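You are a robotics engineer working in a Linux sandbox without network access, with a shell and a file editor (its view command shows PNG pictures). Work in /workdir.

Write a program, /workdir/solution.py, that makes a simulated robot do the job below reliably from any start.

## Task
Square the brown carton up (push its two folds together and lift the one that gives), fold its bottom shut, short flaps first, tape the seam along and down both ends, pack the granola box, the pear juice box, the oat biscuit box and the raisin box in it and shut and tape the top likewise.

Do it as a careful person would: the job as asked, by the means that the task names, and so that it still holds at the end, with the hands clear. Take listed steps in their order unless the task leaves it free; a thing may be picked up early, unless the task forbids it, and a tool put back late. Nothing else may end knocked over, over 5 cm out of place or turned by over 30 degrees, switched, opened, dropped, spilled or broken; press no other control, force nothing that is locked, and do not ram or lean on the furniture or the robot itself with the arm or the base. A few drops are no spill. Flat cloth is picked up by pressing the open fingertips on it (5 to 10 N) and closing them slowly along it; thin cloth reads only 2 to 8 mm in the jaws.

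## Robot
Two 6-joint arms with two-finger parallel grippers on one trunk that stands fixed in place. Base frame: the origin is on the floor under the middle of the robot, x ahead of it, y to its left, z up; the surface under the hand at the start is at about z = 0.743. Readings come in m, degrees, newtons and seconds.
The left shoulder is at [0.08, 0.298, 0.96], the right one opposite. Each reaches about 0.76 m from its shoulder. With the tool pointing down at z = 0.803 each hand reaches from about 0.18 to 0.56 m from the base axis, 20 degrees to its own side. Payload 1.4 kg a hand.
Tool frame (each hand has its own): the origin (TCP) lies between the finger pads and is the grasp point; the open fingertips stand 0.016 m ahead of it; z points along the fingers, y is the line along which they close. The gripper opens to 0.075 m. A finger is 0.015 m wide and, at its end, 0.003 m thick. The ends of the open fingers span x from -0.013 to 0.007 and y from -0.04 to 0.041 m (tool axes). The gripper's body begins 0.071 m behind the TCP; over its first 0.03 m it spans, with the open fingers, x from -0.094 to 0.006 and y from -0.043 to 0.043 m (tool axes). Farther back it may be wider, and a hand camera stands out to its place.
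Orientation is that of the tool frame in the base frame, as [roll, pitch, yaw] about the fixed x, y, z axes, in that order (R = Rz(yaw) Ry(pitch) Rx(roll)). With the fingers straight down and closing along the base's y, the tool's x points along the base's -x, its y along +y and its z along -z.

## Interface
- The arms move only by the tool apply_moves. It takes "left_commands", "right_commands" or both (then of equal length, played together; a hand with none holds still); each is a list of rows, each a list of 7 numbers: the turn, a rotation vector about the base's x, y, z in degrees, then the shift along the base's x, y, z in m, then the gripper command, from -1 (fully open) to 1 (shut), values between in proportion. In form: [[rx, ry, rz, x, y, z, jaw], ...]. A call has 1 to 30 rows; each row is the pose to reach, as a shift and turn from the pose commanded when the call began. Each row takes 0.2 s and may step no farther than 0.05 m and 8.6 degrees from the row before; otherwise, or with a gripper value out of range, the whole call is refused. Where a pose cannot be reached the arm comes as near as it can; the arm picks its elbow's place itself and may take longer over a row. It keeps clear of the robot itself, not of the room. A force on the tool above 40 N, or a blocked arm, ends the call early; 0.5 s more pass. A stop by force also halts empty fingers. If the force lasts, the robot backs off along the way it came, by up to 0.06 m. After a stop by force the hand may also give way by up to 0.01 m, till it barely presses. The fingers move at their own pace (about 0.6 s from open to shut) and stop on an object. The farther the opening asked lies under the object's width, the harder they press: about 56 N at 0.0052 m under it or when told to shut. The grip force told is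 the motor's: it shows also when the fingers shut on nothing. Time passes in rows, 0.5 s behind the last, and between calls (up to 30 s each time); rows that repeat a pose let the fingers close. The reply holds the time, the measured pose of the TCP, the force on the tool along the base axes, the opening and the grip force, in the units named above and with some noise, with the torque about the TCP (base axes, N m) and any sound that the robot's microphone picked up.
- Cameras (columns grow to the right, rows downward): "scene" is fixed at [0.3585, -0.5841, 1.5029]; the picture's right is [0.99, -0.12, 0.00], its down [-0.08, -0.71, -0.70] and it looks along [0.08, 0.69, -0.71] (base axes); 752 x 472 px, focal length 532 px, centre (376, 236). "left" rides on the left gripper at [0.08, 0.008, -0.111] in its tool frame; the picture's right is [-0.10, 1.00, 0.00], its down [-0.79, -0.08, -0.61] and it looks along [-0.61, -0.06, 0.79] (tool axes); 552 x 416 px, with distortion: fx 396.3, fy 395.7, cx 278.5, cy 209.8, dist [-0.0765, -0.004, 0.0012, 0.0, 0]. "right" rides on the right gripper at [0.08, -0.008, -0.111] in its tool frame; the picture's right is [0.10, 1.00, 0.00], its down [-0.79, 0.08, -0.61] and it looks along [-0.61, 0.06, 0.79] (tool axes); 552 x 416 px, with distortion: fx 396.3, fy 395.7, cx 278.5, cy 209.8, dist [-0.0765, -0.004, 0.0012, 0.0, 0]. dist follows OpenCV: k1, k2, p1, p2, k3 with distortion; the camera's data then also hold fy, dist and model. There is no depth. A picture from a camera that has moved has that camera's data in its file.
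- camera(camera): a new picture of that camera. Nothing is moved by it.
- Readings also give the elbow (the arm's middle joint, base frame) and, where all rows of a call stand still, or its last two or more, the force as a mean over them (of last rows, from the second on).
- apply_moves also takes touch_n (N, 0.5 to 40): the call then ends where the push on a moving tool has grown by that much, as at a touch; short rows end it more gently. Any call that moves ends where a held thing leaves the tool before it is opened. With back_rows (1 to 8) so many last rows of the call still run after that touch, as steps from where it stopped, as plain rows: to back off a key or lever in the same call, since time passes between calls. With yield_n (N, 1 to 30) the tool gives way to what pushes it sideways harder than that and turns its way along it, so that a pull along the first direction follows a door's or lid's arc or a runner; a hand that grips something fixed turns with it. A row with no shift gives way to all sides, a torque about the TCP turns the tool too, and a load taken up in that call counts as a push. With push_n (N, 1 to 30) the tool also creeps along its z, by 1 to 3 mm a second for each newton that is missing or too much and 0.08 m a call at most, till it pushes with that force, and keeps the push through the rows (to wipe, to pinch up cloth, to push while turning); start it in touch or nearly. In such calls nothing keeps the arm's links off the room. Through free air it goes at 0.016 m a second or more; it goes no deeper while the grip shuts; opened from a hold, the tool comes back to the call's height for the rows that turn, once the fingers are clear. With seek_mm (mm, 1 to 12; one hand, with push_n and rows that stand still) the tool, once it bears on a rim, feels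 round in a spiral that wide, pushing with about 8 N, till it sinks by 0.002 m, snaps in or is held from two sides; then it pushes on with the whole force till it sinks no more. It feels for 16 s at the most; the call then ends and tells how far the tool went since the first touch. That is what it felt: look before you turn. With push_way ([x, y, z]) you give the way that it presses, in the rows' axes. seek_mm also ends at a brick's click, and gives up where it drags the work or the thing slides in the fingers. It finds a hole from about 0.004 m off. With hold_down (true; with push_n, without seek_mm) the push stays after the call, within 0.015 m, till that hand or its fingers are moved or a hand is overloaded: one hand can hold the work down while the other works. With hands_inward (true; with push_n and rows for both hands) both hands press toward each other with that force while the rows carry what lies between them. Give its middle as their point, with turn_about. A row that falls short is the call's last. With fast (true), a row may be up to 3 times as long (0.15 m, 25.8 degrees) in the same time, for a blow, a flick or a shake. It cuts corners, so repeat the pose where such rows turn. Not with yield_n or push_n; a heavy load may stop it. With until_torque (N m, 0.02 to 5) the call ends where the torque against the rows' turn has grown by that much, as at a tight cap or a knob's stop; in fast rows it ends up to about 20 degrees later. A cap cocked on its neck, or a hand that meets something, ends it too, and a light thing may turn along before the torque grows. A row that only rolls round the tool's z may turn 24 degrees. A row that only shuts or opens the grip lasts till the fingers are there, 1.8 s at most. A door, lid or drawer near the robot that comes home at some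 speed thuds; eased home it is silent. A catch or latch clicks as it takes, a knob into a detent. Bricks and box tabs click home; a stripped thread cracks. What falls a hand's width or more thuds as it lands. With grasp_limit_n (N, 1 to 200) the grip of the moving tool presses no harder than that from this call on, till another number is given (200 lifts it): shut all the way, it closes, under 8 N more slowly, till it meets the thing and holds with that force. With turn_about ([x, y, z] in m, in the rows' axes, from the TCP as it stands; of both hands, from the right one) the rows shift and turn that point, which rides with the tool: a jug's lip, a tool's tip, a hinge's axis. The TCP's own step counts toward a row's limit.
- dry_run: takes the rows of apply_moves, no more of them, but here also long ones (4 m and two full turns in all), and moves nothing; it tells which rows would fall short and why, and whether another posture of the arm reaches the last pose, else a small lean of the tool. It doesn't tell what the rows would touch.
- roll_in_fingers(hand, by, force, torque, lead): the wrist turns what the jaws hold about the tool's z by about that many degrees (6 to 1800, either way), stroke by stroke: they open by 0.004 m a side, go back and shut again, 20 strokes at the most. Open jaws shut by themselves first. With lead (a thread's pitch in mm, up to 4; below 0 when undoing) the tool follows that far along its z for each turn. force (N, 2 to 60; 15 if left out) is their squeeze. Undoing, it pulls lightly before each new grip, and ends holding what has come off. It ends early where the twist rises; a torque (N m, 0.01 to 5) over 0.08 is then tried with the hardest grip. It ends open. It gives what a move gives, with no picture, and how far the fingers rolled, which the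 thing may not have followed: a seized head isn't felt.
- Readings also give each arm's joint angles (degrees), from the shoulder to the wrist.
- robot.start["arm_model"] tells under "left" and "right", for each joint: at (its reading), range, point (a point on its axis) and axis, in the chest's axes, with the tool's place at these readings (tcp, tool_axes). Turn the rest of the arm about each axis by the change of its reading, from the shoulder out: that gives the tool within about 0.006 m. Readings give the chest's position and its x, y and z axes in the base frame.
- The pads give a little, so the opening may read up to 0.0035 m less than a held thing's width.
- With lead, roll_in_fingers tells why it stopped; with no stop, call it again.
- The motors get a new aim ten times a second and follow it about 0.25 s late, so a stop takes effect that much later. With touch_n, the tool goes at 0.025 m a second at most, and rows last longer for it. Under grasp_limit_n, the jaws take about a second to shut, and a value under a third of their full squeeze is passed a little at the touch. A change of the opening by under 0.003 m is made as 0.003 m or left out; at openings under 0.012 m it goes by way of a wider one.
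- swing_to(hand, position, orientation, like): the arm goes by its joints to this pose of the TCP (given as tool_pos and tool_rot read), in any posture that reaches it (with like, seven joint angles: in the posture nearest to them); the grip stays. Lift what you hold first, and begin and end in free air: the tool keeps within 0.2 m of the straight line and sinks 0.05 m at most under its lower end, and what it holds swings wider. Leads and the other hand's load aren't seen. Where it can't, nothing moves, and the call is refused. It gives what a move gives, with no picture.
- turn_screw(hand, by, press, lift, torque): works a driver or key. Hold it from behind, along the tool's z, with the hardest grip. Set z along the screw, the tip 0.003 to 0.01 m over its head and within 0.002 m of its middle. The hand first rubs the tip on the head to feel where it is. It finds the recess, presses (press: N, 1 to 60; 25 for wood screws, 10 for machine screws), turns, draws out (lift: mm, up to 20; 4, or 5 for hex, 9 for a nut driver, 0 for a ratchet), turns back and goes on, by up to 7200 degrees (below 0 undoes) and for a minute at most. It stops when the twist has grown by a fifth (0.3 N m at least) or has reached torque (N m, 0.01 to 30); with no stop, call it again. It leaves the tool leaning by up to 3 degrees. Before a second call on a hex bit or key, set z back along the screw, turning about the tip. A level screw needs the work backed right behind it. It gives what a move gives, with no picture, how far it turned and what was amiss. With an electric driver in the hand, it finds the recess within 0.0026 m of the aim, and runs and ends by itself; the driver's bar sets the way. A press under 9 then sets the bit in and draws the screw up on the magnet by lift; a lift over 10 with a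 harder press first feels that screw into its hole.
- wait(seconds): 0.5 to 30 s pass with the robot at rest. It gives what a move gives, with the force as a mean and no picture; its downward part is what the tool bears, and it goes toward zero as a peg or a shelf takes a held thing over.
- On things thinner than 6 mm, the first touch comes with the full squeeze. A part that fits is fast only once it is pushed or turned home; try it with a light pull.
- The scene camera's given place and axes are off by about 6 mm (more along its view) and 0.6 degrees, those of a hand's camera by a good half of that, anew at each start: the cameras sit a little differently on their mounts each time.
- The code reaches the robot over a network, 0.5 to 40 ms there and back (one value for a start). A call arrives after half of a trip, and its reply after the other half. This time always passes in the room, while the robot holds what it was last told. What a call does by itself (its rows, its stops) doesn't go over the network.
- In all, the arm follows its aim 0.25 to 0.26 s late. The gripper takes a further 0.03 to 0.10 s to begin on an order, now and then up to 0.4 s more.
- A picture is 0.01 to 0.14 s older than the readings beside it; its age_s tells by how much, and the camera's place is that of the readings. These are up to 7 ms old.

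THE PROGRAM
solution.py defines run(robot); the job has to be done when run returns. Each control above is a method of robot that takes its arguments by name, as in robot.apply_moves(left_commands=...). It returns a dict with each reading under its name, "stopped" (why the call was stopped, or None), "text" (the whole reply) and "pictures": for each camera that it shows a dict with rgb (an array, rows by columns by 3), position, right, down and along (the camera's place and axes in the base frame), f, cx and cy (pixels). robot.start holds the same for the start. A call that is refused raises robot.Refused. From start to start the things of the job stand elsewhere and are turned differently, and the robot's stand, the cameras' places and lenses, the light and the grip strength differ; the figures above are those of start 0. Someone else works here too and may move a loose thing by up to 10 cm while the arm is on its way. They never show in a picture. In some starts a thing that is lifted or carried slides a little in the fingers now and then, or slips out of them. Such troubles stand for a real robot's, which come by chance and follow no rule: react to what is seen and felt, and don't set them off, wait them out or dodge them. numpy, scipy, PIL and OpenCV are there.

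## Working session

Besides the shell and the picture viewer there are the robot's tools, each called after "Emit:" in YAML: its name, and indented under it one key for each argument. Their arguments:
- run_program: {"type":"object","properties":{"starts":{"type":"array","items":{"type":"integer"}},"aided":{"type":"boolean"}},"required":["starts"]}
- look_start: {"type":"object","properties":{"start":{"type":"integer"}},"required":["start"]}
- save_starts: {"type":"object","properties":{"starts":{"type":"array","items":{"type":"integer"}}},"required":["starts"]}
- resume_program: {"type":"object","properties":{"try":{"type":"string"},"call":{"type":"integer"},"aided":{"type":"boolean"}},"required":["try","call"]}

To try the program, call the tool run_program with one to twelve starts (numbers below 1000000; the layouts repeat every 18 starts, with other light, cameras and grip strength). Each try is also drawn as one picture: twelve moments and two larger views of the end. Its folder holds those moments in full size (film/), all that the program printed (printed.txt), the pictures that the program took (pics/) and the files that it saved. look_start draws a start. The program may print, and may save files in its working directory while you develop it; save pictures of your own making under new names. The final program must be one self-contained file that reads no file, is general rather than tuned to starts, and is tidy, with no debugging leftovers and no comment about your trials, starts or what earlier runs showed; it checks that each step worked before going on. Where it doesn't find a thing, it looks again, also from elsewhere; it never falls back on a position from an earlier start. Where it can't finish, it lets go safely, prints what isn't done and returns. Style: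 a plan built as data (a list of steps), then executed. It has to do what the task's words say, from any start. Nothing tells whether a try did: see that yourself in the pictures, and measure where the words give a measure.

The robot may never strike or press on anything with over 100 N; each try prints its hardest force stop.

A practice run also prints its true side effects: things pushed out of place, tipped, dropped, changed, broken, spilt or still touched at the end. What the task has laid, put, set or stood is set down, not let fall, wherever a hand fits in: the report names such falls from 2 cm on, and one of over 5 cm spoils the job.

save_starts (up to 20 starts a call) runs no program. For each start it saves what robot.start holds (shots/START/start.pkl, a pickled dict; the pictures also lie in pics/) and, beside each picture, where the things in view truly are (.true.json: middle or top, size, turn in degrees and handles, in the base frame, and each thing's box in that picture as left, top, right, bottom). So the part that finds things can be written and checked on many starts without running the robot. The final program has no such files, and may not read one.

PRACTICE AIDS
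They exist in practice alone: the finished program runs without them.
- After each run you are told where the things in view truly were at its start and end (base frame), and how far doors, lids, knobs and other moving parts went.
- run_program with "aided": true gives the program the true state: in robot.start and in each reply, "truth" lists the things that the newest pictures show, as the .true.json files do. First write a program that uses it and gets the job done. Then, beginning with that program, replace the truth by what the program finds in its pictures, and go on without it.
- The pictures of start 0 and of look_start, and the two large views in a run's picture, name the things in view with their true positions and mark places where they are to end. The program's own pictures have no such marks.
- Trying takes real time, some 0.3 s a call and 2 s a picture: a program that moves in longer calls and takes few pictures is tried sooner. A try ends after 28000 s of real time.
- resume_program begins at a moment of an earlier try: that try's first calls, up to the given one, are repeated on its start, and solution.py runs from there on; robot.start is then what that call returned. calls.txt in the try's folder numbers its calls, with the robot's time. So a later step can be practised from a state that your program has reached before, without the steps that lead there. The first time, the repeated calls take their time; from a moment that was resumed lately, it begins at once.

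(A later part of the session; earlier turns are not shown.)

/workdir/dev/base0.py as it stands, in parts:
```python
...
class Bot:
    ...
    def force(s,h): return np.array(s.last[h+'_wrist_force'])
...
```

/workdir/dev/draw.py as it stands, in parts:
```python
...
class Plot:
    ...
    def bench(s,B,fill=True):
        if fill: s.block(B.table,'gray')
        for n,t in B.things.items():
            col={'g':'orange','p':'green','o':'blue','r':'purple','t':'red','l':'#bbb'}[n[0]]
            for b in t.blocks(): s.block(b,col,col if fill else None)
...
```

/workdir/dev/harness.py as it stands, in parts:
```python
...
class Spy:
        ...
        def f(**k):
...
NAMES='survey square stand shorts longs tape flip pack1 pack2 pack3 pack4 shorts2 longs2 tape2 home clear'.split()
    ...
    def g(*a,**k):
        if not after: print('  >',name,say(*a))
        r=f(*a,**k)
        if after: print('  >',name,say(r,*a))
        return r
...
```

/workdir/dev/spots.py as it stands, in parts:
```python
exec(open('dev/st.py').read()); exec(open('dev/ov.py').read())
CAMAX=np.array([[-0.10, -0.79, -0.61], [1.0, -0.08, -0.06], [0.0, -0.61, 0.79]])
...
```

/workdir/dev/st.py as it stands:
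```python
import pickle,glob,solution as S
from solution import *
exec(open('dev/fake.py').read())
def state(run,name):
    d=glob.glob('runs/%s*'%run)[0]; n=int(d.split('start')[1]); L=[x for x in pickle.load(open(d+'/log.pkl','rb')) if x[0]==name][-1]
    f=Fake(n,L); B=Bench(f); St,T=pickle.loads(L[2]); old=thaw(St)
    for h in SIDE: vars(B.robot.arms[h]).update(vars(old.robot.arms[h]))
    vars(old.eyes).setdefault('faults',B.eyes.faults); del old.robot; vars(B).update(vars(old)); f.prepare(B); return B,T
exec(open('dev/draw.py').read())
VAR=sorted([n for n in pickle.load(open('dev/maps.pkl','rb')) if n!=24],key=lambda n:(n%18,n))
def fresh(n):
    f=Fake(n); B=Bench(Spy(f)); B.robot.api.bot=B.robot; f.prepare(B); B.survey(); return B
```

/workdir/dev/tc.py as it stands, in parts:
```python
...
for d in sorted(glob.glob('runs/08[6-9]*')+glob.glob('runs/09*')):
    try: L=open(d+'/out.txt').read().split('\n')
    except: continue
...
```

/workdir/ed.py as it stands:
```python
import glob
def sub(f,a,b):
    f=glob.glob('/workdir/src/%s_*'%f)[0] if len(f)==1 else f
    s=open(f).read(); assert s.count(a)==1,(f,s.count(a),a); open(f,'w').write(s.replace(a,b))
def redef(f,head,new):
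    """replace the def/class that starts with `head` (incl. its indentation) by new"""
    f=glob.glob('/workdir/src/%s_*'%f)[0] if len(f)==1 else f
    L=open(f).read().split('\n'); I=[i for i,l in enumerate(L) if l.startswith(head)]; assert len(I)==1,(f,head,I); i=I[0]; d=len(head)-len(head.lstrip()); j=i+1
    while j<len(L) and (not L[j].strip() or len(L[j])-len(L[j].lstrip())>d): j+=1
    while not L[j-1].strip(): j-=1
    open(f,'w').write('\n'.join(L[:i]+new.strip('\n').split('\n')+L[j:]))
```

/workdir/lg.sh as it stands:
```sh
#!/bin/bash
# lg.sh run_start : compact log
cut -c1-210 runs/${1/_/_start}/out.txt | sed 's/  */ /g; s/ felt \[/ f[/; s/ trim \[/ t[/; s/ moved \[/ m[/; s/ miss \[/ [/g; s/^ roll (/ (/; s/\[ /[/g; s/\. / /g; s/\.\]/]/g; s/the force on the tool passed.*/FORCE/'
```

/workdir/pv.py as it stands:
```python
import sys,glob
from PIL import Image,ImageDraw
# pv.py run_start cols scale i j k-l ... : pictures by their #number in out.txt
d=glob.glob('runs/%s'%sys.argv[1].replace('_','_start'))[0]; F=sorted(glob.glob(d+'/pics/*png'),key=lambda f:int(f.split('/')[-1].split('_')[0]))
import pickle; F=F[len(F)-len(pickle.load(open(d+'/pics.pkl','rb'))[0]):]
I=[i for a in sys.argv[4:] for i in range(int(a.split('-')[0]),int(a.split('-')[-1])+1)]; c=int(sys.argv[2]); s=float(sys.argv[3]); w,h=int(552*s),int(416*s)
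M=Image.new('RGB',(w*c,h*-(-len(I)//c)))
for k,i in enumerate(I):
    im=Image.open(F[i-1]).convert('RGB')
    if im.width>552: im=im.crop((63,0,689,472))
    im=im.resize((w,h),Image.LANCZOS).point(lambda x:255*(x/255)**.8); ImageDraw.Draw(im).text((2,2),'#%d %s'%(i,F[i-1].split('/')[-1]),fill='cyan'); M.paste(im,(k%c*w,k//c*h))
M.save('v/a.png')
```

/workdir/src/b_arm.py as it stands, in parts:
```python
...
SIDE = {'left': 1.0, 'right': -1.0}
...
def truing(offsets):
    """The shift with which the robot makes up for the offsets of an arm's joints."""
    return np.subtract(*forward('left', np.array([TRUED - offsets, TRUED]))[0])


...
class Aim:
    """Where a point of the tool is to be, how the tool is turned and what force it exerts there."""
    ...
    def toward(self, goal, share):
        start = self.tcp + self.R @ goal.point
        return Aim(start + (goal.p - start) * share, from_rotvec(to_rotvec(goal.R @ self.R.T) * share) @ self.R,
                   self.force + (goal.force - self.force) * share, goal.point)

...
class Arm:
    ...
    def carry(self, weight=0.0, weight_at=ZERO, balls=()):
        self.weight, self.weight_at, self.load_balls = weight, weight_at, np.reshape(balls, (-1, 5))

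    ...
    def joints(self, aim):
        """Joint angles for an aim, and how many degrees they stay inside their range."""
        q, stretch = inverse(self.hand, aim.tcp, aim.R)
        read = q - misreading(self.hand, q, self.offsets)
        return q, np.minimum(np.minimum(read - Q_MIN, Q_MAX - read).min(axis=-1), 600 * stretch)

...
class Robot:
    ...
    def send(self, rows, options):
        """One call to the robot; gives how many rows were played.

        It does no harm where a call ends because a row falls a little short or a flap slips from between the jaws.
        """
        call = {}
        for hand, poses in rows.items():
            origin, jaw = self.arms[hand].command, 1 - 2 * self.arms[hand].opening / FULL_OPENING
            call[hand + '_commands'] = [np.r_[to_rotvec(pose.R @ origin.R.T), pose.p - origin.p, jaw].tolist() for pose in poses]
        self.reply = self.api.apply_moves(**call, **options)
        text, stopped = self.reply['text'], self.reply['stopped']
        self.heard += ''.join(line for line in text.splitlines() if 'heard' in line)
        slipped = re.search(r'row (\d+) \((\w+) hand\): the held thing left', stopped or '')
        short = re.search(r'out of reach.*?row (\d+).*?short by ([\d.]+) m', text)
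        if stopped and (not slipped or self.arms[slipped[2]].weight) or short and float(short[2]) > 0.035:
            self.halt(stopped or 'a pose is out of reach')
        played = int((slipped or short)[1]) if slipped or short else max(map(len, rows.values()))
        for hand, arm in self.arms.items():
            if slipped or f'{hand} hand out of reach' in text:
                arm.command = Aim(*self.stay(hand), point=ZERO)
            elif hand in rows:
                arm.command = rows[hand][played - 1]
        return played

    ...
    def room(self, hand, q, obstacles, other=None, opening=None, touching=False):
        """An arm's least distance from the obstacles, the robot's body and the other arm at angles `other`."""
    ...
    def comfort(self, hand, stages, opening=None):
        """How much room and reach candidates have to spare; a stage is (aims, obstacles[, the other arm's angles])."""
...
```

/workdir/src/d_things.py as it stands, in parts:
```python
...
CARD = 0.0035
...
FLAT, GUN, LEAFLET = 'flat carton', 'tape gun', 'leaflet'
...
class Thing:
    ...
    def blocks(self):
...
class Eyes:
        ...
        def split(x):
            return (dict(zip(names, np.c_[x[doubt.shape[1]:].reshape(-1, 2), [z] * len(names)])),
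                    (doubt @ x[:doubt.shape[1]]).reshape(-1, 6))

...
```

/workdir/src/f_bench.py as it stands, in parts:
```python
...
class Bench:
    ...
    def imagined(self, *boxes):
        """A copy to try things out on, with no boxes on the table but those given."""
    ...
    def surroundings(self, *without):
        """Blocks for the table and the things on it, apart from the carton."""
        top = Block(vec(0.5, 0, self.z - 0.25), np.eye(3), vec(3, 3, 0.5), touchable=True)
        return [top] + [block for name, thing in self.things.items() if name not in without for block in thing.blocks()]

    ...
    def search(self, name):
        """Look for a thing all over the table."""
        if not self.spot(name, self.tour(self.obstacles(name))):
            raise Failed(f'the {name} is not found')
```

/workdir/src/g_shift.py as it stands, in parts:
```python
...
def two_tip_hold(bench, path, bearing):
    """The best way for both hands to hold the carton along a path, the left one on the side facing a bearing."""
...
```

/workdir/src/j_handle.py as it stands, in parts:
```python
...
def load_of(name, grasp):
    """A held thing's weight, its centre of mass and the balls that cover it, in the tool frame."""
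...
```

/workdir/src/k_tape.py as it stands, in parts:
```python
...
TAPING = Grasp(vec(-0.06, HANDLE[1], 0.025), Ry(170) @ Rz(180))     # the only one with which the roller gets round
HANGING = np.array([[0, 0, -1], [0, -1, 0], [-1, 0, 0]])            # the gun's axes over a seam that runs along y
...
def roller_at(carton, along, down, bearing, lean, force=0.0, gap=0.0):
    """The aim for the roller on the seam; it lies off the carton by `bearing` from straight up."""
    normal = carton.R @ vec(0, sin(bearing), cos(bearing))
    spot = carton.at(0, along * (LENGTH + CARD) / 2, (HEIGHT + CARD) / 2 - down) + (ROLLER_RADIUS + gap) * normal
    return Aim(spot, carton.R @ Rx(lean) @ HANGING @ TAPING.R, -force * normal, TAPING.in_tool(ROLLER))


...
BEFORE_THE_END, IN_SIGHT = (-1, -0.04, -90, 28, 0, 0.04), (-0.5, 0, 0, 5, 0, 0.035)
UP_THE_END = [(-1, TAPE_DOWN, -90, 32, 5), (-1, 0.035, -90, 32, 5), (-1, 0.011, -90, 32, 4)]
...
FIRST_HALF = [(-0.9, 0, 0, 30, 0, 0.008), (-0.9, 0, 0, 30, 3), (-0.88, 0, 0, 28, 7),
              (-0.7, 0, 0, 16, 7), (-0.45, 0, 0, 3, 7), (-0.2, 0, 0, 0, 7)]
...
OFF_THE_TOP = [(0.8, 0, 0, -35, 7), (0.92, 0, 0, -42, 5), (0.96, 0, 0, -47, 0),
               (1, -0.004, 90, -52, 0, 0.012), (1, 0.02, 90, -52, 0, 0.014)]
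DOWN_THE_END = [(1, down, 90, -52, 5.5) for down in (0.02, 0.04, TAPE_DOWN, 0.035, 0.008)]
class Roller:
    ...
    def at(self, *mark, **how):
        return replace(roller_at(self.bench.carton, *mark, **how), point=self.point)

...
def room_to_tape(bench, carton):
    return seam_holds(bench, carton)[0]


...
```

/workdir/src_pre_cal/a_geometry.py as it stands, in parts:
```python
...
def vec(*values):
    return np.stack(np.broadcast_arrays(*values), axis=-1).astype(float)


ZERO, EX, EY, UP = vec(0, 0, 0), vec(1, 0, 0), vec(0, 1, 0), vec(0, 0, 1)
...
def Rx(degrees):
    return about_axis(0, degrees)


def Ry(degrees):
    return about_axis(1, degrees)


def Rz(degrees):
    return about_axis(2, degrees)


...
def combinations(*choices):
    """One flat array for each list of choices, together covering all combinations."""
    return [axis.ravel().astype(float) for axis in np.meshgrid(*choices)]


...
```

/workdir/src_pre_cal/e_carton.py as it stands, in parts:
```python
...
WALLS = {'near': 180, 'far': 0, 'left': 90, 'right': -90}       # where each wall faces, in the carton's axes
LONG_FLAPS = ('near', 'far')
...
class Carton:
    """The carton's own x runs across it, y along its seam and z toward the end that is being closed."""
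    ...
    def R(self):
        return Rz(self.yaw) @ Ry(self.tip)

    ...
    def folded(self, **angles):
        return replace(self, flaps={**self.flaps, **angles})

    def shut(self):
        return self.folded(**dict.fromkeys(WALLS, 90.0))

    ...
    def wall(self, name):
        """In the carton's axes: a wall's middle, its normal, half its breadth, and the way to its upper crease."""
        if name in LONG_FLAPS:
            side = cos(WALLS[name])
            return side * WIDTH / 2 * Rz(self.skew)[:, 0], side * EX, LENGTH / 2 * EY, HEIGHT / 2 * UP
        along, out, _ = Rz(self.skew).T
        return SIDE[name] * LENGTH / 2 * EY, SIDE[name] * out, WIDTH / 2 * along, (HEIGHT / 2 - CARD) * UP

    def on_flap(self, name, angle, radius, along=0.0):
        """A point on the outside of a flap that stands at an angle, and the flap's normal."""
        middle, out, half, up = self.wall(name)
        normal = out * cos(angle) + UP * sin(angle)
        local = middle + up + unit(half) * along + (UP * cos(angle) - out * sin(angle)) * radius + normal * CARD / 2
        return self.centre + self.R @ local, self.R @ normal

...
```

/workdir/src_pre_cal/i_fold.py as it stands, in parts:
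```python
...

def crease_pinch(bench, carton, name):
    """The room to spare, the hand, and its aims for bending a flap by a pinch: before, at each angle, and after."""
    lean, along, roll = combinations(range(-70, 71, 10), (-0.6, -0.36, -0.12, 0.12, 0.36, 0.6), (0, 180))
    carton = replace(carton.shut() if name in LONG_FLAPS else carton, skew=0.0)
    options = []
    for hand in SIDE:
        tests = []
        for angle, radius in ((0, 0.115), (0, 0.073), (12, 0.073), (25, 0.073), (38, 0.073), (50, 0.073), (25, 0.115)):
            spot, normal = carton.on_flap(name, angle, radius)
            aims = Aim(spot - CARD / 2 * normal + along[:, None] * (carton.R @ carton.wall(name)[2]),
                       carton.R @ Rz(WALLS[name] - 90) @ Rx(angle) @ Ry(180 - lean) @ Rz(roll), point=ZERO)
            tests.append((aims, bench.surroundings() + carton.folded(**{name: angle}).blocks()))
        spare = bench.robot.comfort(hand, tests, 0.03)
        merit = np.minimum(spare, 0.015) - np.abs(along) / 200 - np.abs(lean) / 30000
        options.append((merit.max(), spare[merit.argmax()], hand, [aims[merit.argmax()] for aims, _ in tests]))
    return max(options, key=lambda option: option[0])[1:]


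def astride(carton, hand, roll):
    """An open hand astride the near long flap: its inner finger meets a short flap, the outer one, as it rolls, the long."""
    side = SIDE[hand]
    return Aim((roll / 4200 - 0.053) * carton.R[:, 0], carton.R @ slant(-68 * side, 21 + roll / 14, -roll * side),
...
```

```bash
cd /workdir && cat > dev/slip.py <<'EOF'
exec(open('dev/st.py').read())
import re,sys,io,contextlib
with contextlib.redirect_stdout(io.StringIO()): B=fresh(0)
B.things={}
SEE=r'see#\d+ t=(\d+) \[\s*(\S+)\s+(\S+?)\s*\] yaw (\S+) skew (\S+) n(\S+) f(\S+) l(\S+) r(\S+) sup.*err \[\s*(\S+)\s+(\S+)\s+\S+\s*\] (\S+) wall (\S+)'
for d in sorted(sum((glob.glob('runs/%s*'%k) for k in sys.argv[1:]),[])):
    L=open(d+'/out.txt').read().split('\n'); mk='start'; last=None; pend=None; k=0
    for l in L:
        if l.startswith('== mark') and l.split()[2] in NAMES: mk=l.split()[2]; k=0
        if m:=re.search(r'plan_shift.*-> \((\S+) (\S+) (\S+)\)',l): pend=[float(x) for x in m.groups()]
        if 'see#' in l:
            m=re.search(SEE,l)
            try: now=[float(x) for x in m.groups()]
            except: now=None
            if pend and last and now and mk not in('survey','square') and k<2:
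                k+=1; based=NAMES.index(mk)>=5
                c=Carton(vec(*last[1:3],B.z),last[3],0.,last[4],based and mk!='tape').folded(near=last[5],far=last[6],left=last[7],right=last[8]); g=replace(c,place=vec(*pend[:2],B.z),yaw=pend[2])
                sp,st=two_tip_hold(B,[c.toward(g,s,s) for s in np.linspace(0,1,5)],90)
                tr=lambda v:replace(c,place=vec(v[1]-v[9]/1000,v[2]-v[10]/1000,B.z),yaw=v[3]-v[11]); a,b=tr(last),tr(now); o=[]
                for h,s in SIDE.items():
                    sl=((b.at(0,s*.122,0)-g.at(0,s*.122,0))@g.R[:,0]-(a.at(0,s*.122,0)-c.at(0,s*.122,0))@c.R[:,0])*1000
                    o.append('%s slip %3.0f ny %5.2f>%5.2f xz %5.2f'%(h[0],sl,(st[0][h].force@st[0][h].R)[1],(st[-1][h].force@st[-1][h].R)[1],st[0][h].R[2,0]))
                print(d[5:].replace('start',''),mk,'yaw %.0f>%.0f got %.0f wall %.0f>%.0f'%(c.yaw,g.yaw,b.yaw,last[12],now[12]),'|',' | '.join(o),'' if sp>.005 else '(other bearing)')
            last=now; pend=None
EOF
python3 dev/slip.py 086 090 092 | grep -v "tape\|flip\|pack"
```

```text
086_0 shorts yaw 18>37 got 38 wall 89>89 | l slip  -1 ny -0.64>-0.64 xz  0.00 | r slip   3 ny  0.75> 0.86 xz -0.51 
086_0 shorts yaw 38>48 got 49 wall 89>89 | l slip   0 ny -0.64>-0.64 xz -0.00 | r slip   4 ny  0.89> 0.89 xz -0.88 
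086_0 shorts2 yaw 11>35 got 35 wall 92>92 | l slip   1 ny -0.64>-0.64 xz -0.00 | r slip   1 ny  0.77> 0.77 xz -0.83 
086_0 shorts2 yaw 35>43 got 42 wall 92>92 | l slip   3 ny -0.64>-0.65 xz  0.00 | r slip  -1 ny -0.77>-0.80 xz  0.83 
086_12 shorts yaw 23>32 got 31 wall 88>88 | l slip   3 ny -0.64>-0.64 xz  0.00 | r slip  -1 ny  0.77> 0.77 xz -0.83 
086_12 shorts yaw 32>38 got 36 wall 88>88 | l slip   4 ny -0.64>-0.64 xz  0.00 | r slip  -1 ny -0.77>-0.80 xz  0.83 
086_16 stand yaw -6>0 got 1 wall 89>88 | l slip  -6 ny -0.64>-0.64 xz -0.00 | r slip  -1 ny  0.62> 0.62 xz -0.73 
086_16 shorts yaw 1>31 got 31 wall 91>91 | l slip  -5 ny -0.64>-0.64 xz  0.00 | r slip  -5 ny  0.48> 0.77 xz -0.49 
086_16 shorts yaw 31>37 got 36 wall 91>91 | l slip   2 ny  0.64> 0.64 xz -0.00 | r slip  -2 ny  0.77> 0.82 xz -0.83 
086_16 longs yaw 40>45 got 11 wall 90>90 | l slip -10 ny -0.64>-0.64 xz  0.00 | r slip -146 ny -0.84>-0.86 xz  0.64 
086_16 longs yaw 12>35 got 35 wall 90>90 | l slip  -6 ny -0.64>-0.64 xz -0.00 | r slip  -2 ny -0.77>-0.77 xz  0.83 
086_6 stand yaw 16>0 got -2 wall 89>91 | l slip   3 ny -0.64>-0.64 xz -0.00 | r slip  -2 ny  0.64> 0.64 xz -0.00 
086_6 shorts yaw -3>30 got 30 wall 90>90 | l slip  -3 ny -0.64>-0.64 xz  0.00 | r slip  -3 ny  0.77> 0.77 xz -0.83 
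086_6 shorts yaw 30>36 got 36 wall 90>90 | l slip   1 ny  0.64> 0.64 xz  0.00 | r slip   1 ny  0.77> 0.82 xz -0.83 
086_6 longs yaw 43>48 got 50 wall 90>90 | l slip  -8 ny -0.64>-0.64 xz -0.00 | r slip   0 ny  0.89> 0.89 xz -0.88 
086_8 shorts yaw -1>31 got 21 wall 88>88 | l slip 131 ny -0.64>-0.64 xz -0.00 | r slip  88 ny  0.48> 0.79 xz -0.49 
086_8 shorts yaw 21>30 got 31 wall 88>88 | l slip  -2 ny -0.64>-0.64 xz -0.00 | r slip   2 ny  0.77> 0.77 xz -0.83 
086_8 shorts2 yaw -15>26 got 23 wall 90>90 | l slip  11 ny -0.64>-0.64 xz -0.00 | r slip  -6 ny  0.42> 0.73 xz -0.00 
086_8 shorts2 yaw 23>32 got 29 wall 90>90 | l slip   9 ny -0.64>-0.64 xz  0.00 | r slip  -3 ny  0.77> 0.77 xz -0.83 
086_9 shorts yaw 10>35 got 34 wall 88>88 | l slip   7 ny -0.64>-0.64 xz  0.00 | r slip   3 ny  0.84> 0.84 xz -0.64 
086_9 shorts yaw 34>48 got 50 wall 88>88 | l slip  -3 ny -0.64>-0.65 xz -0.00 | r slip   6 ny  0.77> 0.88 xz -0.83 
086_9 shorts2 yaw 19>38 got 35 wall 92>92 | l slip  11 ny -0.64>-0.64 xz  0.00 | r slip  -2 ny  0.62> 0.80 xz -0.73 
090_11 stand yaw 12>0 got 9 wall 85>81 | l slip   1 ny -0.64>-0.64 xz -0.00 | r slip  39 ny  0.64> 0.64 xz -0.00 
090_11 shorts yaw 9>46 got 43 wall 90>90 | l slip  23 ny -0.64>-0.64 xz  0.00 | r slip  10 ny  0.77> 0.77 xz -0.83 
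090_12 stand yaw 19>0 got 14 wall 85>78 | l slip   5 ny -0.64>-0.64 xz  0.00 | r slip  64 ny  0.62> 0.46 xz -0.73 
090_12 stand yaw 14>0 got 11 wall 78>78 | l slip  -6 ny -0.64>-0.64 xz  0.00 | r slip  41 ny  0.62> 0.49 xz -0.73 
090_12 shorts yaw 16>46 got 46 wall 88>88 | l slip   3 ny -0.64>-0.64 xz -0.00 | r slip   3 ny  0.62> 0.89 xz -0.73 
090_12 shorts2 yaw -2>29 got 28 wall 90>90 | l slip   3 ny -0.64>-0.64 xz -0.00 | r slip  -1 ny  0.48> 0.78 xz -0.49 
090_12 shorts2 yaw 28>40 got 38 wall 90>90 | l slip   7 ny -0.64>-0.64 xz  0.00 | r slip  -1 ny  0.77> 0.82 xz -0.83 
090_16 stand yaw -3>0 got 6 wall 88>84 | l slip -13 ny -0.64>-0.64 xz  0.00 | r slip  12 ny  0.64> 0.64 xz  0.00 
090_16 shorts yaw 8>46 got 45 wall 88>88 | l slip   3 ny -0.64>-0.64 xz -0.00 | r slip  -1 ny  0.89> 0.89 xz -0.88 
090_4 stand yaw 12>0 got 10 wall 87>80 | l slip  -1 ny -0.64>-0.64 xz -0.00 | r slip  42 ny  0.62> 0.51 xz -0.73 
090_4 shorts yaw 12>46 got 45 wall 89>89 | l slip   5 ny -0.64>-0.64 xz -0.00 | r slip   0 ny  0.89> 0.89 xz -0.88 
090_4 longs yaw 53>46 got 49 wall 90>90 | l slip  -9 ny -0.64>-0.64 xz  0.00 | r slip   4 ny  0.98> 0.96 xz -0.75 (other bearing)
090_6 shorts yaw 11>46 got 45 wall 90>90 | l slip   0 ny -0.64>-0.64 xz -0.00 | r slip   0 ny  0.89> 0.89 xz -0.88 
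090_6 shorts2 yaw -4>46 got 44 wall 90>90 | l slip   2 ny -0.64>-0.64 xz  0.00 | r slip  -2 ny  0.62> 0.85 xz -0.73 
092_16 shorts yaw 8>46 got 45 wall 89>89 | l slip   1 ny -0.64>-0.64 xz -0.00 | r slip  -3 ny  0.89> 0.89 xz -0.88 
092_16 shorts2 yaw 3>46 got 41 wall 90>90 | l slip   3 ny -0.64>-0.64 xz -0.00 | r slip -18 ny  0.48> 0.88 xz -0.49 (other bearing)
092_19 stand yaw 8>0 got 2 wall 88>88 | l slip  -2 ny -0.64>-0.64 xz -0.00 | r slip   6 ny  0.48> 0.46 xz -0.49 
092_19 shorts yaw -0>46 got 45 wall 90>90 | l slip   3 ny -0.64>-0.64 xz  0.00 | r slip  -1 ny  0.75> 0.89 xz -0.51 
092_19 longs yaw 55>46 got 43 wall 90>90 | l slip   4 ny  0.64> 0.64 xz -0.00 | r slip  -9 ny  0.98> 0.95 xz -0.75 (other bearing)
092_21 stand yaw 12>0 got 11 wall 88>80 | l slip  -0 ny -0.64>-0.64 xz -0.00 | r slip  42 ny  0.48> 0.43 xz -0.49 
092_21 stand yaw 11>0 got 14 wall 80>78 | l slip -14 ny -0.64>-0.65 xz -0.00 | r slip  45 ny  0.48> 0.43 xz -0.49 
092_3 stand yaw 8>0 got 7 wall 88>83 | l slip  -6 ny -0.64>-0.64 xz -0.00 | r slip  23 ny  0.62> 0.54 xz -0.73 
092_3 stand yaw 6>0 got 12 wall 83>80 | l slip  -6 ny -0.64>-0.65 xz  0.00 | r slip  41 ny  0.48> 0.45 xz -0.49 
092_58 stand yaw 12>0 got 9 wall 88>81 | l slip  -2 ny -0.64>-0.64 xz -0.00 | r slip  37 ny  0.48> 0.43 xz -0.49 
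092_58 shorts yaw 11>46 got 45 wall 88>88 | l slip   6 ny -0.64>-0.64 xz -0.00 | r slip   1 ny  0.89> 0.89 xz -0.88 
092_58 shorts2 yaw 1>46 got 44 wall 90>90 | l slip  -1 ny -0.64>-0.64 xz  0.00 | r slip  -9 ny  0.48> 0.89 xz -0.49 
```

```bash
cd /workdir && cat > /tmp/e5.py <<'EOF'
exec(open('ed.py').read())
redef('i','def crease_pinch(','''def crease_pinch(bench, carton, name):
    """The room to spare, the hand, and its aims for bending a flap by a pinch: before, at each angle, and after.

    While both its ends are open the pinch also turns the carton straight, for between two fingertips it would shear.
    """
    lean, along, roll = combinations(range(-70, 71, 10), (-0.6, -0.36, -0.12, 0.12, 0.36, 0.6), (0, 180))
    carton = replace(carton.shut() if name in LONG_FLAPS else carton, skew=0.0)
    turn, options = 0 if carton.based or name in LONG_FLAPS else np.clip(-carton.yaw, -6, 6) - 3, []
    for hand in SIDE:
        tests = []
        for angle, radius, share in ((0, 0.115, 0), *((50 * k, 0.073, k) for k in np.linspace(0, 1, 5)), (25, 0.115, 1)):
            bent = replace(carton.folded(**{name: angle}), yaw=carton.yaw + share * turn)
            spot, normal = bent.on_flap(name, angle, radius)
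            aims = Aim(spot - CARD / 2 * normal + along[:, None] * (bent.R @ bent.wall(name)[2]),
                       bent.R @ Rz(WALLS[name] - 90) @ Rx(angle) @ Ry(180 - lean) @ Rz(roll), point=ZERO)
            tests.append((aims, bench.surroundings() + bent.blocks()))
        spare = bench.robot.comfort(hand, tests, 0.03)
        merit = np.minimum(spare, 0.015) - np.abs(along) / 200 - np.abs(lean) / 30000
        options.append((merit.max(), spare[merit.argmax()], hand, [aims[merit.argmax()] for aims, _ in tests]))
    return max(options, key=lambda option: option[0])[1:]
''')
EOF
python3 /tmp/e5.py; sed -n 2p runs/092_start11/out.txt | cut -c90-;  ./lg.sh 092_11 | sed -n '22,80p' | sed 's/hand out of reach, approached as far as the arm can: row [0-9]* //; s/apply_moves//; s/the arm would meet//' | cut -c1-200 | awk '!/!!/ || n++%3==0'
```

```text
[-0.   0.9  0.   1.6  0.6 -1.3] [-0.1 -0.1  0.8  4.5  1.   2.6]
 > plan_shift (0.28 -0.17 -59) -> (0.33 -0.08 -27)
 !! 129.2  ["left (row 14:  the robot's body; short by 0.009 m and 1.0 degrees)"]
 lag [3 2 -0] [19 32 0]
 lag [2 -4 -0] [1 4 0]
 lag [2 -4 0] [1 2 0]
 !! 151.4  ["stopped in row 2 (left hand): the arm was blocked (arm near the robot's body); the commanded pose is now the measured one"]
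square the carton up: the arms have stopped: stopped in row 2 (left hand): the arm was blocked (arm near the robot's body); the commanded pose is now the measured one
== mark fail1 152.9 cpu 16
 see#31 t=166 [0.33 -0.081] yaw -29 skew -88 n0 f0 l0 r0 sup 0.72/89 | err [2 1 -2] -0 wall 2.0 
== mark rec1 165.6 cpu 16
 > choose_station (0.33 -0.08 -29) -> (0.33 -0.08 -10) spare 0.023 
 > pick_up raisin box (0.57 0.09 8) off 0.000 dip 60
 locate raisin box 13 0.88 25
 spot raisin box gran 1,2,-3 | pear 3,1,0 | oat 3,1,-0 | rais 4,1,1 | tape 4,2,-0 | leaf 1,2,-0 | z -1
 > put_down (0.60 0.09 9)
 > plan_shift (0.33 -0.08 -29) -> (0.33 -0.08 -10)
 lag [-6 -0 -0] [9 -2 0]
 lag [-1 -0 -0] [3 -1 0]
 see#36 t=207 [0.329 -0.077] yaw -9 skew -88 n0 f0 l0 r0 sup 0.73/92 | err [2 0 -2] -0 wall 2.0 
 landed #38 l [-7 217 2] F [4 -5 -7] | r [-3 -229 4] F [3 6 -18] span 446 true [-2 -1 7] 0 2.0
 closed #40 l [-7 215 3] F [-0 -6 -7] | r [-9 -192 6] F [1 7 -1] span 408 true [-3 11 7] -0 2.0
 pressed #42 l [-15 209 5] F [-1 -27 -5] | r [9 -184 21] F [-2 27 -2] span 395 true [2 13 14] 4 2.0
 raised #44 l [-19 215 3] F [3 -10 -8] | r [14 -176 95] F [-2 12 1] span 403 true [1 19 50] 4 2.0
 no give at 30
 pressed #46 l [-54 198 4] F [4 -29 -4] | r [58 -172 53] F [-6 26 0] span 390 true [7 14 30] 17 18.2
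 raised #48 l [-55 203 2] F [5 -8 -7] | r [52 -141 118] F [-4 6 -4] span 379 true [1 30 62] 17 43.1
 see#51 t=266 [0.364 0.096] yaw -9 skew -10 n-0 f-1 l1 r-1 sup 0.60/139 | err [2 4 -1] -0 wall 80.3 
== mark square 265.7 cpu 19
 > choose_station (0.36 0.10 -9) -> (0.36 0.10 -9) spare 0.023 
 > pinch_flap right at [87 60 113] z [-0.19 0.5 -0.84] x [-0.11 -0.87 -0.49]
 !! 275.9  ['right (row 1:  the other arm; short by 0.02 m and 3.0 degrees)']
 !! 280.4  ['right (row 1:  the other arm; short by 0.022 m and 3.0 degrees)']
 !! 284.8  ['right (row 1:  the other arm; short by 0.022 m and 3.0 degrees)']
 !! 289.3  ['right (row 1:  the other arm; short by 0.021 m and 3.0 degrees)']
 !! 293.9  ['right (row 1:  the other arm; short by 0.023 m and 3.0 degrees)']
 !! 298.4  ['right (row 1:  the other arm; short by 0.022 m and 3.0 degrees)']
stand it up, bottom uppermost: the arms have stopped: they do not get on
== mark fail2 300.6 cpu 20
 see#54 t=313 [0.365 0.096] yaw -9 skew -10 n-0 f-1 l3 r-2 sup 0.64/143 | err [3 4 -1] -0 wall 80.3 
== mark rec2 313.0 cpu 20
 > choose_station (0.36 0.10 -9) -> (0.36 0.10 -9) spare 0.023 
 > pinch_flap right at [87 60 114] z [-0.19 0.5 -0.84] x [-0.11 -0.87 -0.49]
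 !! 323.6  ['right (row 1:  the other arm; short by 0.019 m and 3.0 degrees)']
```

```bash
cd /workdir && sed -n 2p runs/092_start19/out.txt | cut -c90-;  ./lg.sh 092_19 | sed -n '91,93p;119,136p;170,200p;263,300p' | sed 's/hand out of reach, approached as far as the arm can: row [0-9]* //; s/apply_moves//; s/the arm would meet//' | cut -c1-170 | grep -v "locate\|lag"
```

```text
-0.5  0.3  0.3  3.  -0.3  0.2] [ 0.1  0.4  0.8  1.2 -0.9  2.6]
 > choose_station (0.39 -0.16 45) -> (0.39 -0.16 45) spare 0.021 
 > pick_up tape gun (0.30 -0.70 363) off -0.060 dip 80
 (1, 0.035, 90, -52, 5.5) [-4 -12 -5] f[0 -22 -4] t[-1 0 -10] m[9 -22 2] 9 gun [22 13 2] bb=88 bt=-2 
 (1, 0.008, 90, -52, 5.5) [-1 -7 -6] f[0 -28 -4] t[1 0 -7] m[10 -23 2] 10 gun [22 13 3] bb=88 bt=-2 rip
 !! 463.3  ["right (row 3:  the robot's body; short by 0.005 m and 1.0 degrees)"]
 !! 464.8  ["right (row 1:  the robot's body; short by 0.025 m and 4.0 degrees)"]
 !! 466.2  ["right (row 1:  the robot's body; short by 0.039 m and 4.0 degrees)"]
tape the bottom: the arms have stopped: a pose is out of reach
== mark fail1 467.8 cpu 33
 !! 475.6  ['heard: snap']
 > put_down (0.30 -0.70 363)
 see#150 t=504 [0.403 -0.166] yaw 54 skew -1 n88 f88 l90 r90 sup 0.53/103 | err [-4 4 -2] -1 wall 89.8 bb=88 bt=-2 fb=90 lb=90
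== mark rec1 504.4 cpu 35
 > choose_station (0.40 -0.17 54) -> (0.40 -0.17 54) spare 0.018 
 > pick_up tape gun (0.30 -0.70 363) off -0.060 dip 80
 spot tape gun gran -4,-0,-1 | pear 1,5,-0 | oat 5,-2,0 | rais 2,5,-1 | tape 9,1,1 | leaf 0,-6,2 | z -1
tape the bottom: the tape gun has been moved
== mark fail2 514.7 cpu 36
 see#155 t=534 [0.408 -0.168] yaw 55 skew -0 n88 f89 l90 r90 sup 0.59/107 | err [1 2 -2] -0 wall 89.8 bb=88 bt=-2 fb=90 lb=90
== mark tape 669.3 cpu 42
 > choose_station (0.39 -0.14 44) -> (0.44 -0.04 0) spare 0.014 
 > pick_up pear juice box (0.32 0.10 77) off 0.015 dip 90
 spot pear juice box gran -4,-0,-1 | pear -8,-1,0 | oat 5,-2,0 | rais 2,5,-1 | tape 82,-720,43 | leaf 0,-6,2 | z -1
 > put_down (0.28 0.15 -35)
 > plan_shift (0.39 -0.14 44) -> (0.44 -0.04 0)
 see#205 t=716 [0.437 -0.037] yaw -0 skew -0 n0 f-1 l-1 r1 sup 0.58/118 | err [2 2 -2] -0 wall 89.9 bb=88 fb=90 lb=90 rb=90
 peek#206 t=733 | err [2 1 -0] 1 wall 89.9 bb=88 fb=90 lb=90 rb=90
 see#209 t=740 [0.437 -0.035] yaw -1 skew 0 n-6 f-0 l-1 r-1 sup 0.65/110 | err [1 3 -0] -0 wall 89.9 bb=88 fb=90 lb=90 rb=90
 > choose_station (0.44 -0.03 -1) -> (0.44 -0.03 -1) spare 0.014 
 > pick_up granola box (0.38 0.21 -16) off 0.000 dip 90
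 spot granola box gran -2,4,0 | pear 2,-4,0 | oat 5,-2,0 | rais 2,5,-1 | tape 82,-720,43 | leaf 0,-6,2 | z -1
 !! 748.6  ['stopped in row 6 (left hand): FORCE
turn the carton over: the arms have stopped: stopped in row 6 (left hand): FORCE
== mark fail3 750.1 cpu 47
 see#214 t=759 [0.436 -0.035] yaw -1 skew -0 n-4 f-0 l-2 r-1 sup 0.63/112 | err [0 3 -0] -0 wall 89.9 bb=88 fb=90 lb=90 rb=90
== mark rec3 759.4 cpu 47
 > choose_station (0.44 -0.03 -1) -> (0.44 -0.03 -1) spare 0.014 
 > pick_up granola box (0.38 0.21 -15) off 0.000 dip 90
 spot granola box gran -1,4,1 | pear 2,-4,0 | oat 5,-2,0 | rais 2,5,-1 | tape 82,-720,43 | leaf 0,-6,2 | z -1
turn the carton over: the granola box has been moved
== mark fail4 763.1 cpu 48
 see#219 t=776 [0.436 -0.034] yaw -1 skew 0 n-4 f-0 l-1 r-1 sup 0.67/113 | err [0 3 -0] 0 wall 89.9 bb=88 fb=90 lb=90 rb=90
== mark rec4 775.6 cpu 48
 > choose_station (0.44 -0.03 -1) -> (0.44 -0.03 -1) spare 0.014 
 > pick_up granola box (0.33 0.21 -13) off 0.000 dip 90
== mark pack4 1026.1 cpu 64
 > choose_station (0.40 -0.03 -39) -> (0.40 -0.03 -39) spare 0.021 
 > pinch_flap left at [-10 122 120] z [0.34 0 -0.94] x [-0.94 -0 -0.34]
 peek#280 t=1038 | err [-3 4 -4] 1 wall 89.8 bb=88 fb=90 lb=90 lt=50 rb=90
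 [] l at [-15 65 39] [0 -2 -0] F [0.2 -0.7 2.2] | r at [91 -362 203] [1 -2 -2] F [0.3 0.3 -4.1]
 see#283 t=1046 [0.403 -0.026] yaw -40 skew 0 n-1 f0 l25 r0 sup 0.61/130 | err [-2 5 -4] -0 wall 89.8 bb=88 fb=90 lb=90 lt=25 rb=90
 > choose_station (0.40 -0.03 -40) -> (0.40 -0.03 -40) spare 0.020 
 > pinch_flap left at [-10 -122 120] z [0.34 0 -0.94] x [-0.94 -0 -0.34]
 peek#285 t=1059 | err [-4 2 -4] -0 wall 89.8 bb=88 fb=90 lb=90 lt=25 rb=90 rt=48
 [] l at [-11 -72 44] [3 -5 5] F [-0.8 2.3 2.1] | r at [96 -366 204] [1 -4 -1] F [0.3 0.6 -5.1]
 see#288 t=1066 [0.405 -0.021] yaw -40 skew 0 n0 f-0 l25 r25 sup 0.65/126 | err [-2 7 -4] 0 wall 89.8 bb=88 fb=90 lb=90 lt=25 rb=90 rt=24
 > choose_station (0.40 -0.02 -40) -> (0.43 -0.06 0) spare 0.018 
 > plan_shift (0.40 -0.02 -40) -> (0.43 -0.06 0)
 see#291 t=1089 [0.456 -0.058] yaw -2 skew -0 n-0 f-0 l26 r23 sup 0.62/101 | err [-3 2 -4] -0 wall 89.8 fb=90 lb=90 lt=25 rb=90 rt=24
 peek#293 t=1095 | err [-3 2 -4] -0 wall 89.8 fb=90 lt=25 rb=90 rt=24
 peek#295 t=1098 | err [-3 2 -4] -0 wall 89.8 fb=90 lt=107 rb=90 rt=106
 [] l at [-52 78 -10] [-0 -1 8] F [2.2 -0 -7.8] | r at [-54 -73 -12] [-2 1 7] F [3.4 0.7 -9.5]
 peek#298 t=1108 | err [-7 2 -5] 2 wall 89.8 bt=61 fb=90 lt=98 rt=99
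 see#301 t=1116 [0.454 -0.058] yaw -4 skew 0 n30 f-1 l85 r84 sup 0.65/100 | err [-2 3 -4] 0 wall 89.8 bt=28 lt=85 rt=85
== mark shorts2 1115.9 cpu 69
fold the long top flaps: there is no place on the table for this work
== mark fail5 1115.9 cpu 86
 see#304 t=1142 [0.455 -0.059] yaw -4 skew 0 n30 f-1 l85 r85 sup 0.66/100 | err [-1 3 -4] 0 wall 89.8 bt=28 lt=85 rt=85
== mark rec5 1141.8 cpu 87
fold the long top flaps: there is no place on the table for this work
== mark fail6 1141.8 cpu 104
 see#307 t=1167 [0.455 -0.059] yaw -4 skew 0 n29 f-1 l85 r84 sup 0.66/101 | err [-1 3 -4] 0 wall 89.8 bt=28 lt=85 rt=85
== mark rec6 1167.2 cpu 105
fold the long top flaps: there is no place on the table for this work
== mark fail7 1167.2 cpu 121
 see#310 t=1192 [0.455 -0.058] yaw -4 skew 0 n29 f-1 l85 r85 sup 0.66/100 | err [-1 3 -4] 0 wall 89.8 bt=28 lt=85 rt=85
== mark rec7 1192.2 cpu 122
fold the long top flaps: there is no place on the table for this work
== mark fail8 1192.2 cpu 138
 see#313 t=1216 [0.455 -0.059] yaw -4 skew 0 n29 f-1 l85 r85 sup 0.66/98 | err [-1 2 -4] 0 wall 89.8 bt=28 lt=85 rt=85
== mark rec8 1216.2 cpu 139
fold the long top flaps: there is no place on the table for this work
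```

```bash
cd /workdir && ./lg.sh 092_19 | sed -n '93,119p' | cut -c1-130; cat > /tmp/t1.py <<'EOF'
exec(open('dev/st.py').read())
B,T=state('092_start19','shorts2')
print([ (truing(a.offsets)*1000).round() for a in B.robot.arms.values()])
r0=S.roller_at
def mk(dip):
    def f(carton, along, down, bearing, lean, force=0.0, gap=0.0):
        a=r0(carton,along,down,bearing,lean,force,gap)
        return replace(a,R=carton.R@Ry(dip*(bearing>0))@Rx(lean)@HANGING@TAPING.R)
    return f
rb=B.imagined().robot; A=rb.arms['right']; A.carry(*load_of(GUN,TAPING)); A.opening=0
for dip in (0,10,20):
    S.roller_at=mk(dip); print('dip',dip)
    c=replace(B.carton,place=vec(.46,-.15,B.z),yaw=46)
    for m in [BEFORE_THE_END,UP_THE_END[0],FIRST_HALF[1],OFF_THE_TOP[2],OFF_THE_TOP[3],DOWN_THE_END[2],(*DOWN_THE_END[-1][:4],0,.035)]:
        q,sl=A.joints(S.roller_at(c,*m)); print('  ',m,q.round(),'slack %.0f room %.3f'%(sl,rb.room('right',q,B.surroundings(GUN),touching=True)))
    for x in (.40,.43,.46,.49,.52):
        print(x,' | '.join(' '.join('%3.0f'%(1000*room_to_tape(B,replace(c,place=vec(x,y,B.z),yaw=w))) for w in (26,36,46,56)) for y in (-.23,-.19,-.15,-.11,-.07)))
EOF
python3 /tmp/t1.py
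```

```text
 locate tape gun 2 0.82 40
 spot tape gun gran -4,-0,-1 | pear 1,5,-0 | oat 5,-2,0 | rais 2,5,-1 | tape 8,-0,1 | leaf 0,-6,2 | z -1
 see#105 t=411 [0.382 -0.159] yaw 45 skew 0 n90 f90 l90 r90 sup 0.60/46 | err [-0 6 -2] -0 wall 89.7 bb=88 fb=90 lb=90 rb=90
 sight 0.60 0.068 0.006
 (-1, 0.059, -90, 32, 5) [0 -2 -2] f[0 0 0] t[0 0 0] m[-5 -5 2] 0 gun [20 -3 10] bb=88 
 (-1, 0.035, -90, 32, 5) [0 -1 -3] f[0 -1 0] t[0 0 1] m[-5 -5 2] 0 gun [20 -3 9] bb=88 rip
 (-1, 0.011, -90, 32, 4) [1 -2 1] f[0 -1 0] t[0 0 3] m[-5 -5 2] 0 gun [20 -2 9] bb=88 rip
 (-0.9, 0, 0, 30, 0, 0.008) [1 1 3] f[0 -1 0] t[-1 0 2] m[-5 -5 2] 0 gun [20 1 9] bb=88 
 (-0.9, 0, 0, 30, 3) [-1 -7 -2] f[0 -1 0] t[-2 0 0] m[-5 -5 2] 0 gun [21 3 10] bb=88 rip
 (-0.88, 0, 0, 28, 7) [0 -9 -4] f[0 -1 0] t[-1 3 0] m[-5 -5 2] 0 gun [19 3 10] bb=88 
 (-0.7, 0, 0, 16, 7) [1 -28 -2] f[0 -1 -2] t[-1 9 0] m[-5 -5 2] 0 gun [19 3 10] bb=88 
 (-0.7, 0, 0, 16, 7) [1 -28 -2] f[0 -1 -2] t[0 0 0] m[-5 -5 2] 0 gun [20 4 10] bb=88 
 (-0.7, 0, 0, 16, 0, 0.018) [-1 -3 -4] f[0 -1 -2] t[0 0 0] m[-5 -5 2] 0 gun [19 3 9] bb=88 
 (-0.7, 0, 0, 16, 7) [0 -3 -2] f[0 -1 -2] t[1 2 0] m[-4 -5 2] 0 gun [20 5 9] bb=88 rip
 (-0.45, 0, 0, 3, 7) [2 -9 -1] f[0 -1 -3] t[1 3 0] m[-4 -5 2] 0 gun [20 6 9] bb=88 rip
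 (-0.2, 0, 0, 0, 7) [3 -5 1] f[0 -1 -4] t[0 9 0] m[-4 -5 2] 0 gun [19 5 9] bb=88 rip
 (0.15, 0, 0, 0, 7) [2 5 1] f[0 0 -3] t[-2 12 0] m[-4 -5 2] 0 gun [19 6 7] bb=88 rip rip
 (0.42, 0, 0, -9, 7) [0 13 -1] f[0 0 -2] t[-3 9 0] m[-4 -5 2] 0 gun [18 7 9] bb=88 rip
 (0.64, 0, 0, -26, 7) [-1 13 -1] f[0 0 -3] t[-3 1 0] m[-4 -5 2] 0 gun [17 8 8] bb=88 rip
 !! 451.1 apply_moves ["right hand out of reach, approached as far as the arm can: row 13 (row 13: the arm would meet the robot's 
 !! 452.3 apply_moves ["right hand out of reach, approached as far as the arm can: row 3 (row 3: the arm would meet the robot's bo
 !! 453.1 apply_moves ["right hand out of reach, approached as far as the arm can: row 1 (row 1: the arm would meet the robot's bo
 (1, 0.02, 90, -52, 5.5) [-4 -19 8] f[0 0 -4] t[-2 -7 0] m[0 -10 2] 2 gun [22 14 3] bb=88 rip rip
 (1, 0.02, 90, -52, 5.5) [-1 -7 4] f[0 -11 -4] t[0 0 -5] m[0 -8 2] 2 gun [21 14 3] bb=88 
 (1, 0.04, 90, -52, 5.5) [4 -2 4] f[0 -16 -4] t[1 0 -7] m[0 -8 2] 2 gun [22 15 4] bb=88 rip
 (1, 0.059, 90, -52, 5.5) [-1 -9 0] f[0 -17 -4] t[-1 0 -10] m[4 -14 2] 6 gun [22 15 4] bb=88 rip
 (1, 0.035, 90, -52, 5.5) [-4 -12 -5] f[0 -22 -4] t[-1 0 -10] m[9 -22 2] 9 gun [22 13 2] bb=88 bt=-2 
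[array([16.,  2., -0.]), array([13., -5.,  3.])]
dip 0
   (-1, -0.04, -90, 28, 0, 0.04) [-20.  63.  26.  26. -69.   5.] slack 2 room -0.025
   (-1, 0.059, -90, 32, 5) [-19.  55.  67.  -8. -68.  10.] slack 21 room -0.055
   (-0.9, 0, 0, 30, 3) [-17.  42.  72.  -2. -67.  10.] slack 23 room 0.001
   (0.96, 0, 0, -47, 0) [ 72.  -9. 147. -40.  33. -43.] slack 29 room 0.087
   (1, -0.004, 90, -52, 0, 0.012) [ 81.   1. 145. -48.  42. -47.] slack 31 room 0.063
   (1, 0.059, 90, -52, 5.5) [ 78.  15. 152. -68.  40. -47.] slack 18 room 0.016
   (1, 0.008, 90, -52, 0, 0.035) [ 84.   6. 143. -50.  46. -46.] slack 33 room 0.048
0.4  -1  -4  -8 -14 |  -0  -4  -5 -26 |  -1  -4  -4 -24 |  -1  -4  -4 -21 |  -1  -4  -4 -19
0.43  -1  -8 -34 -37 |  -2  -5 -31 -14 |  -1  -3 -29 -50 |  -1  -0 -26 -47 |  -1  -0 -24 -44
0.46  -4 -34 -60 -62 |  -1 -31 -57 -30 |  -1 -29 -55 -14 |  -1 -26 -52 -57 |  -1 -24 -49 -60
0.49 -30 -60 -22 -89 | -27 -57 -63 -60 | -25 -55 -60 -40 | -22 -52 -57 -25 | -20 -50 -55 -15
0.52 -56 -66 -52 -117 | -53 -63 -30 -92 | -51 -61 -14 -73 | -48 -58 -87 -59 | -45 -55 -84 -49
dip 10
   (-1, -0.04, -90, 28, 0, 0.04) [-20.  63.  26.  26. -69.   5.] slack 2 room -0.025
   (-1, 0.059, -90, 32, 5) [-19.  55.  67.  -8. -68.  10.] slack 21 room -0.055
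   (-0.9, 0, 0, 30, 3) [-17.  42.  72.  -2. -67.  10.] slack 23 room 0.001
   (0.96, 0, 0, -47, 0) [ 72.  -9. 147. -40.  33. -43.] slack 29 room 0.087
   (1, -0.004, 90, -52, 0, 0.012) [ 77.   2. 133. -25.  37. -41.] slack 43 room 0.088
   (1, 0.059, 90, -52, 5.5) [ 75.  11. 141. -42.  35. -42.] slack 35 room 0.040
   (1, 0.008, 90, -52, 0, 0.035) [ 80.   6. 132. -26.  40. -40.] slack 44 room 0.072
0.4  -1  18  -8 -14 |  -0  15  -5 -26 |  -1  14  -3 -24 |  -1  16  -0 -21 |  -1  -0   2 -19
0.43  -1  -8 -34 -37 |  -2  -5 -31 -14 |  -1  -3 -29 -50 |  -1  -0 -26 -47 |  -1  -0 -24 -44
0.46  -4 -34 -60 -62 |  -1 -31 -57 -30 |  -1 -29 -55 -14 |  -1 -26 -52 -57 |  -1 -24 -49 -60
0.49 -30 -60 -22 -89 | -27 -57 -63 -60 | -25 -55 -60 -40 | -22 -52 -57 -25 | -20 -50 -55 -15
0.52 -56 -66 -52 -117 | -53 -63 -30 -92 | -51 -61 -14 -73 | -48 -58 -87 -59 | -45 -55 -84 -49
dip 20
   (-1, -0.04, -90, 28, 0, 0.04) [-20.  63.  26.  26. -69.   5.] slack 2 room -0.025
   (-1, 0.059, -90, 32, 5) [-19.  55.  67.  -8. -68.  10.] slack 21 room -0.055
   (-0.9, 0, 0, 30, 3) [-17.  42.  72.  -2. -67.  10.] slack 23 room 0.001
   (0.96, 0, 0, -47, 0) [ 72.  -9. 147. -40.  33. -43.] slack 29 room 0.087
   (1, -0.004, 90, -52, 0, 0.012) [ 73.   7. 120.  -6.  32. -38.] slack 53 room 0.110
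   (1, 0.059, 90, -52, 5.5) [ 72.  13. 129. -22.  31. -39.] slack 47 room 0.064
   (1, 0.008, 90, -52, 0, 0.035) [ 77.  11. 118.  -7.  35. -36.] slack 50 room 0.093
0.4  -1   3  -8 -14 |  -0   5  -5 -26 |  -1   3  -3 -24 |  -1  -0  -0 -21 |  -1  -0   2 -19
0.43  -1  -8 -34 -37 |  -2  -5 -31 -14 |  -1  -3 -29 -50 |  -1  -1 -26 -47 |  -1  -0 -24 -44
0.46  -4 -34 -60 -62 |  -1 -31 -57 -30 |  -1 -29 -55 -14 |  -1 -26 -52 -57 |  -1 -24 -49 -60
0.49 -30 -60 -22 -89 | -27 -57 -63 -60 | -25 -55 -60 -40 | -22 -52 -57 -25 | -20 -50 -55 -15
0.52 -56 -66 -52 -117 | -53 -63 -30 -92 | -51 -61 -14 -73 | -48 -58 -87 -59 | -45 -55 -84 -49
```

```bash
cd /workdir && grep -n "sight" -B1 runs/092_start19/out.txt | cut -c1-100; python3 pv.py 092_19 2 1 103 158
```

```text
95-   see#105 t=411 [ 0.382 -0.159] yaw 45 skew 0 n90 f90 l90 r90 sup 0.60/46 | err [-0.  6. -2.] -0
96:      sight 0.60 0.068 0.006
--
145-   see#163 t=586 [ 0.386 -0.141] yaw 44 skew 1 n90 f90 l90 r90 sup 0.60/47 | err [-2.  5. -2.] -
146:      sight 0.81 -0.004 -0.002
```

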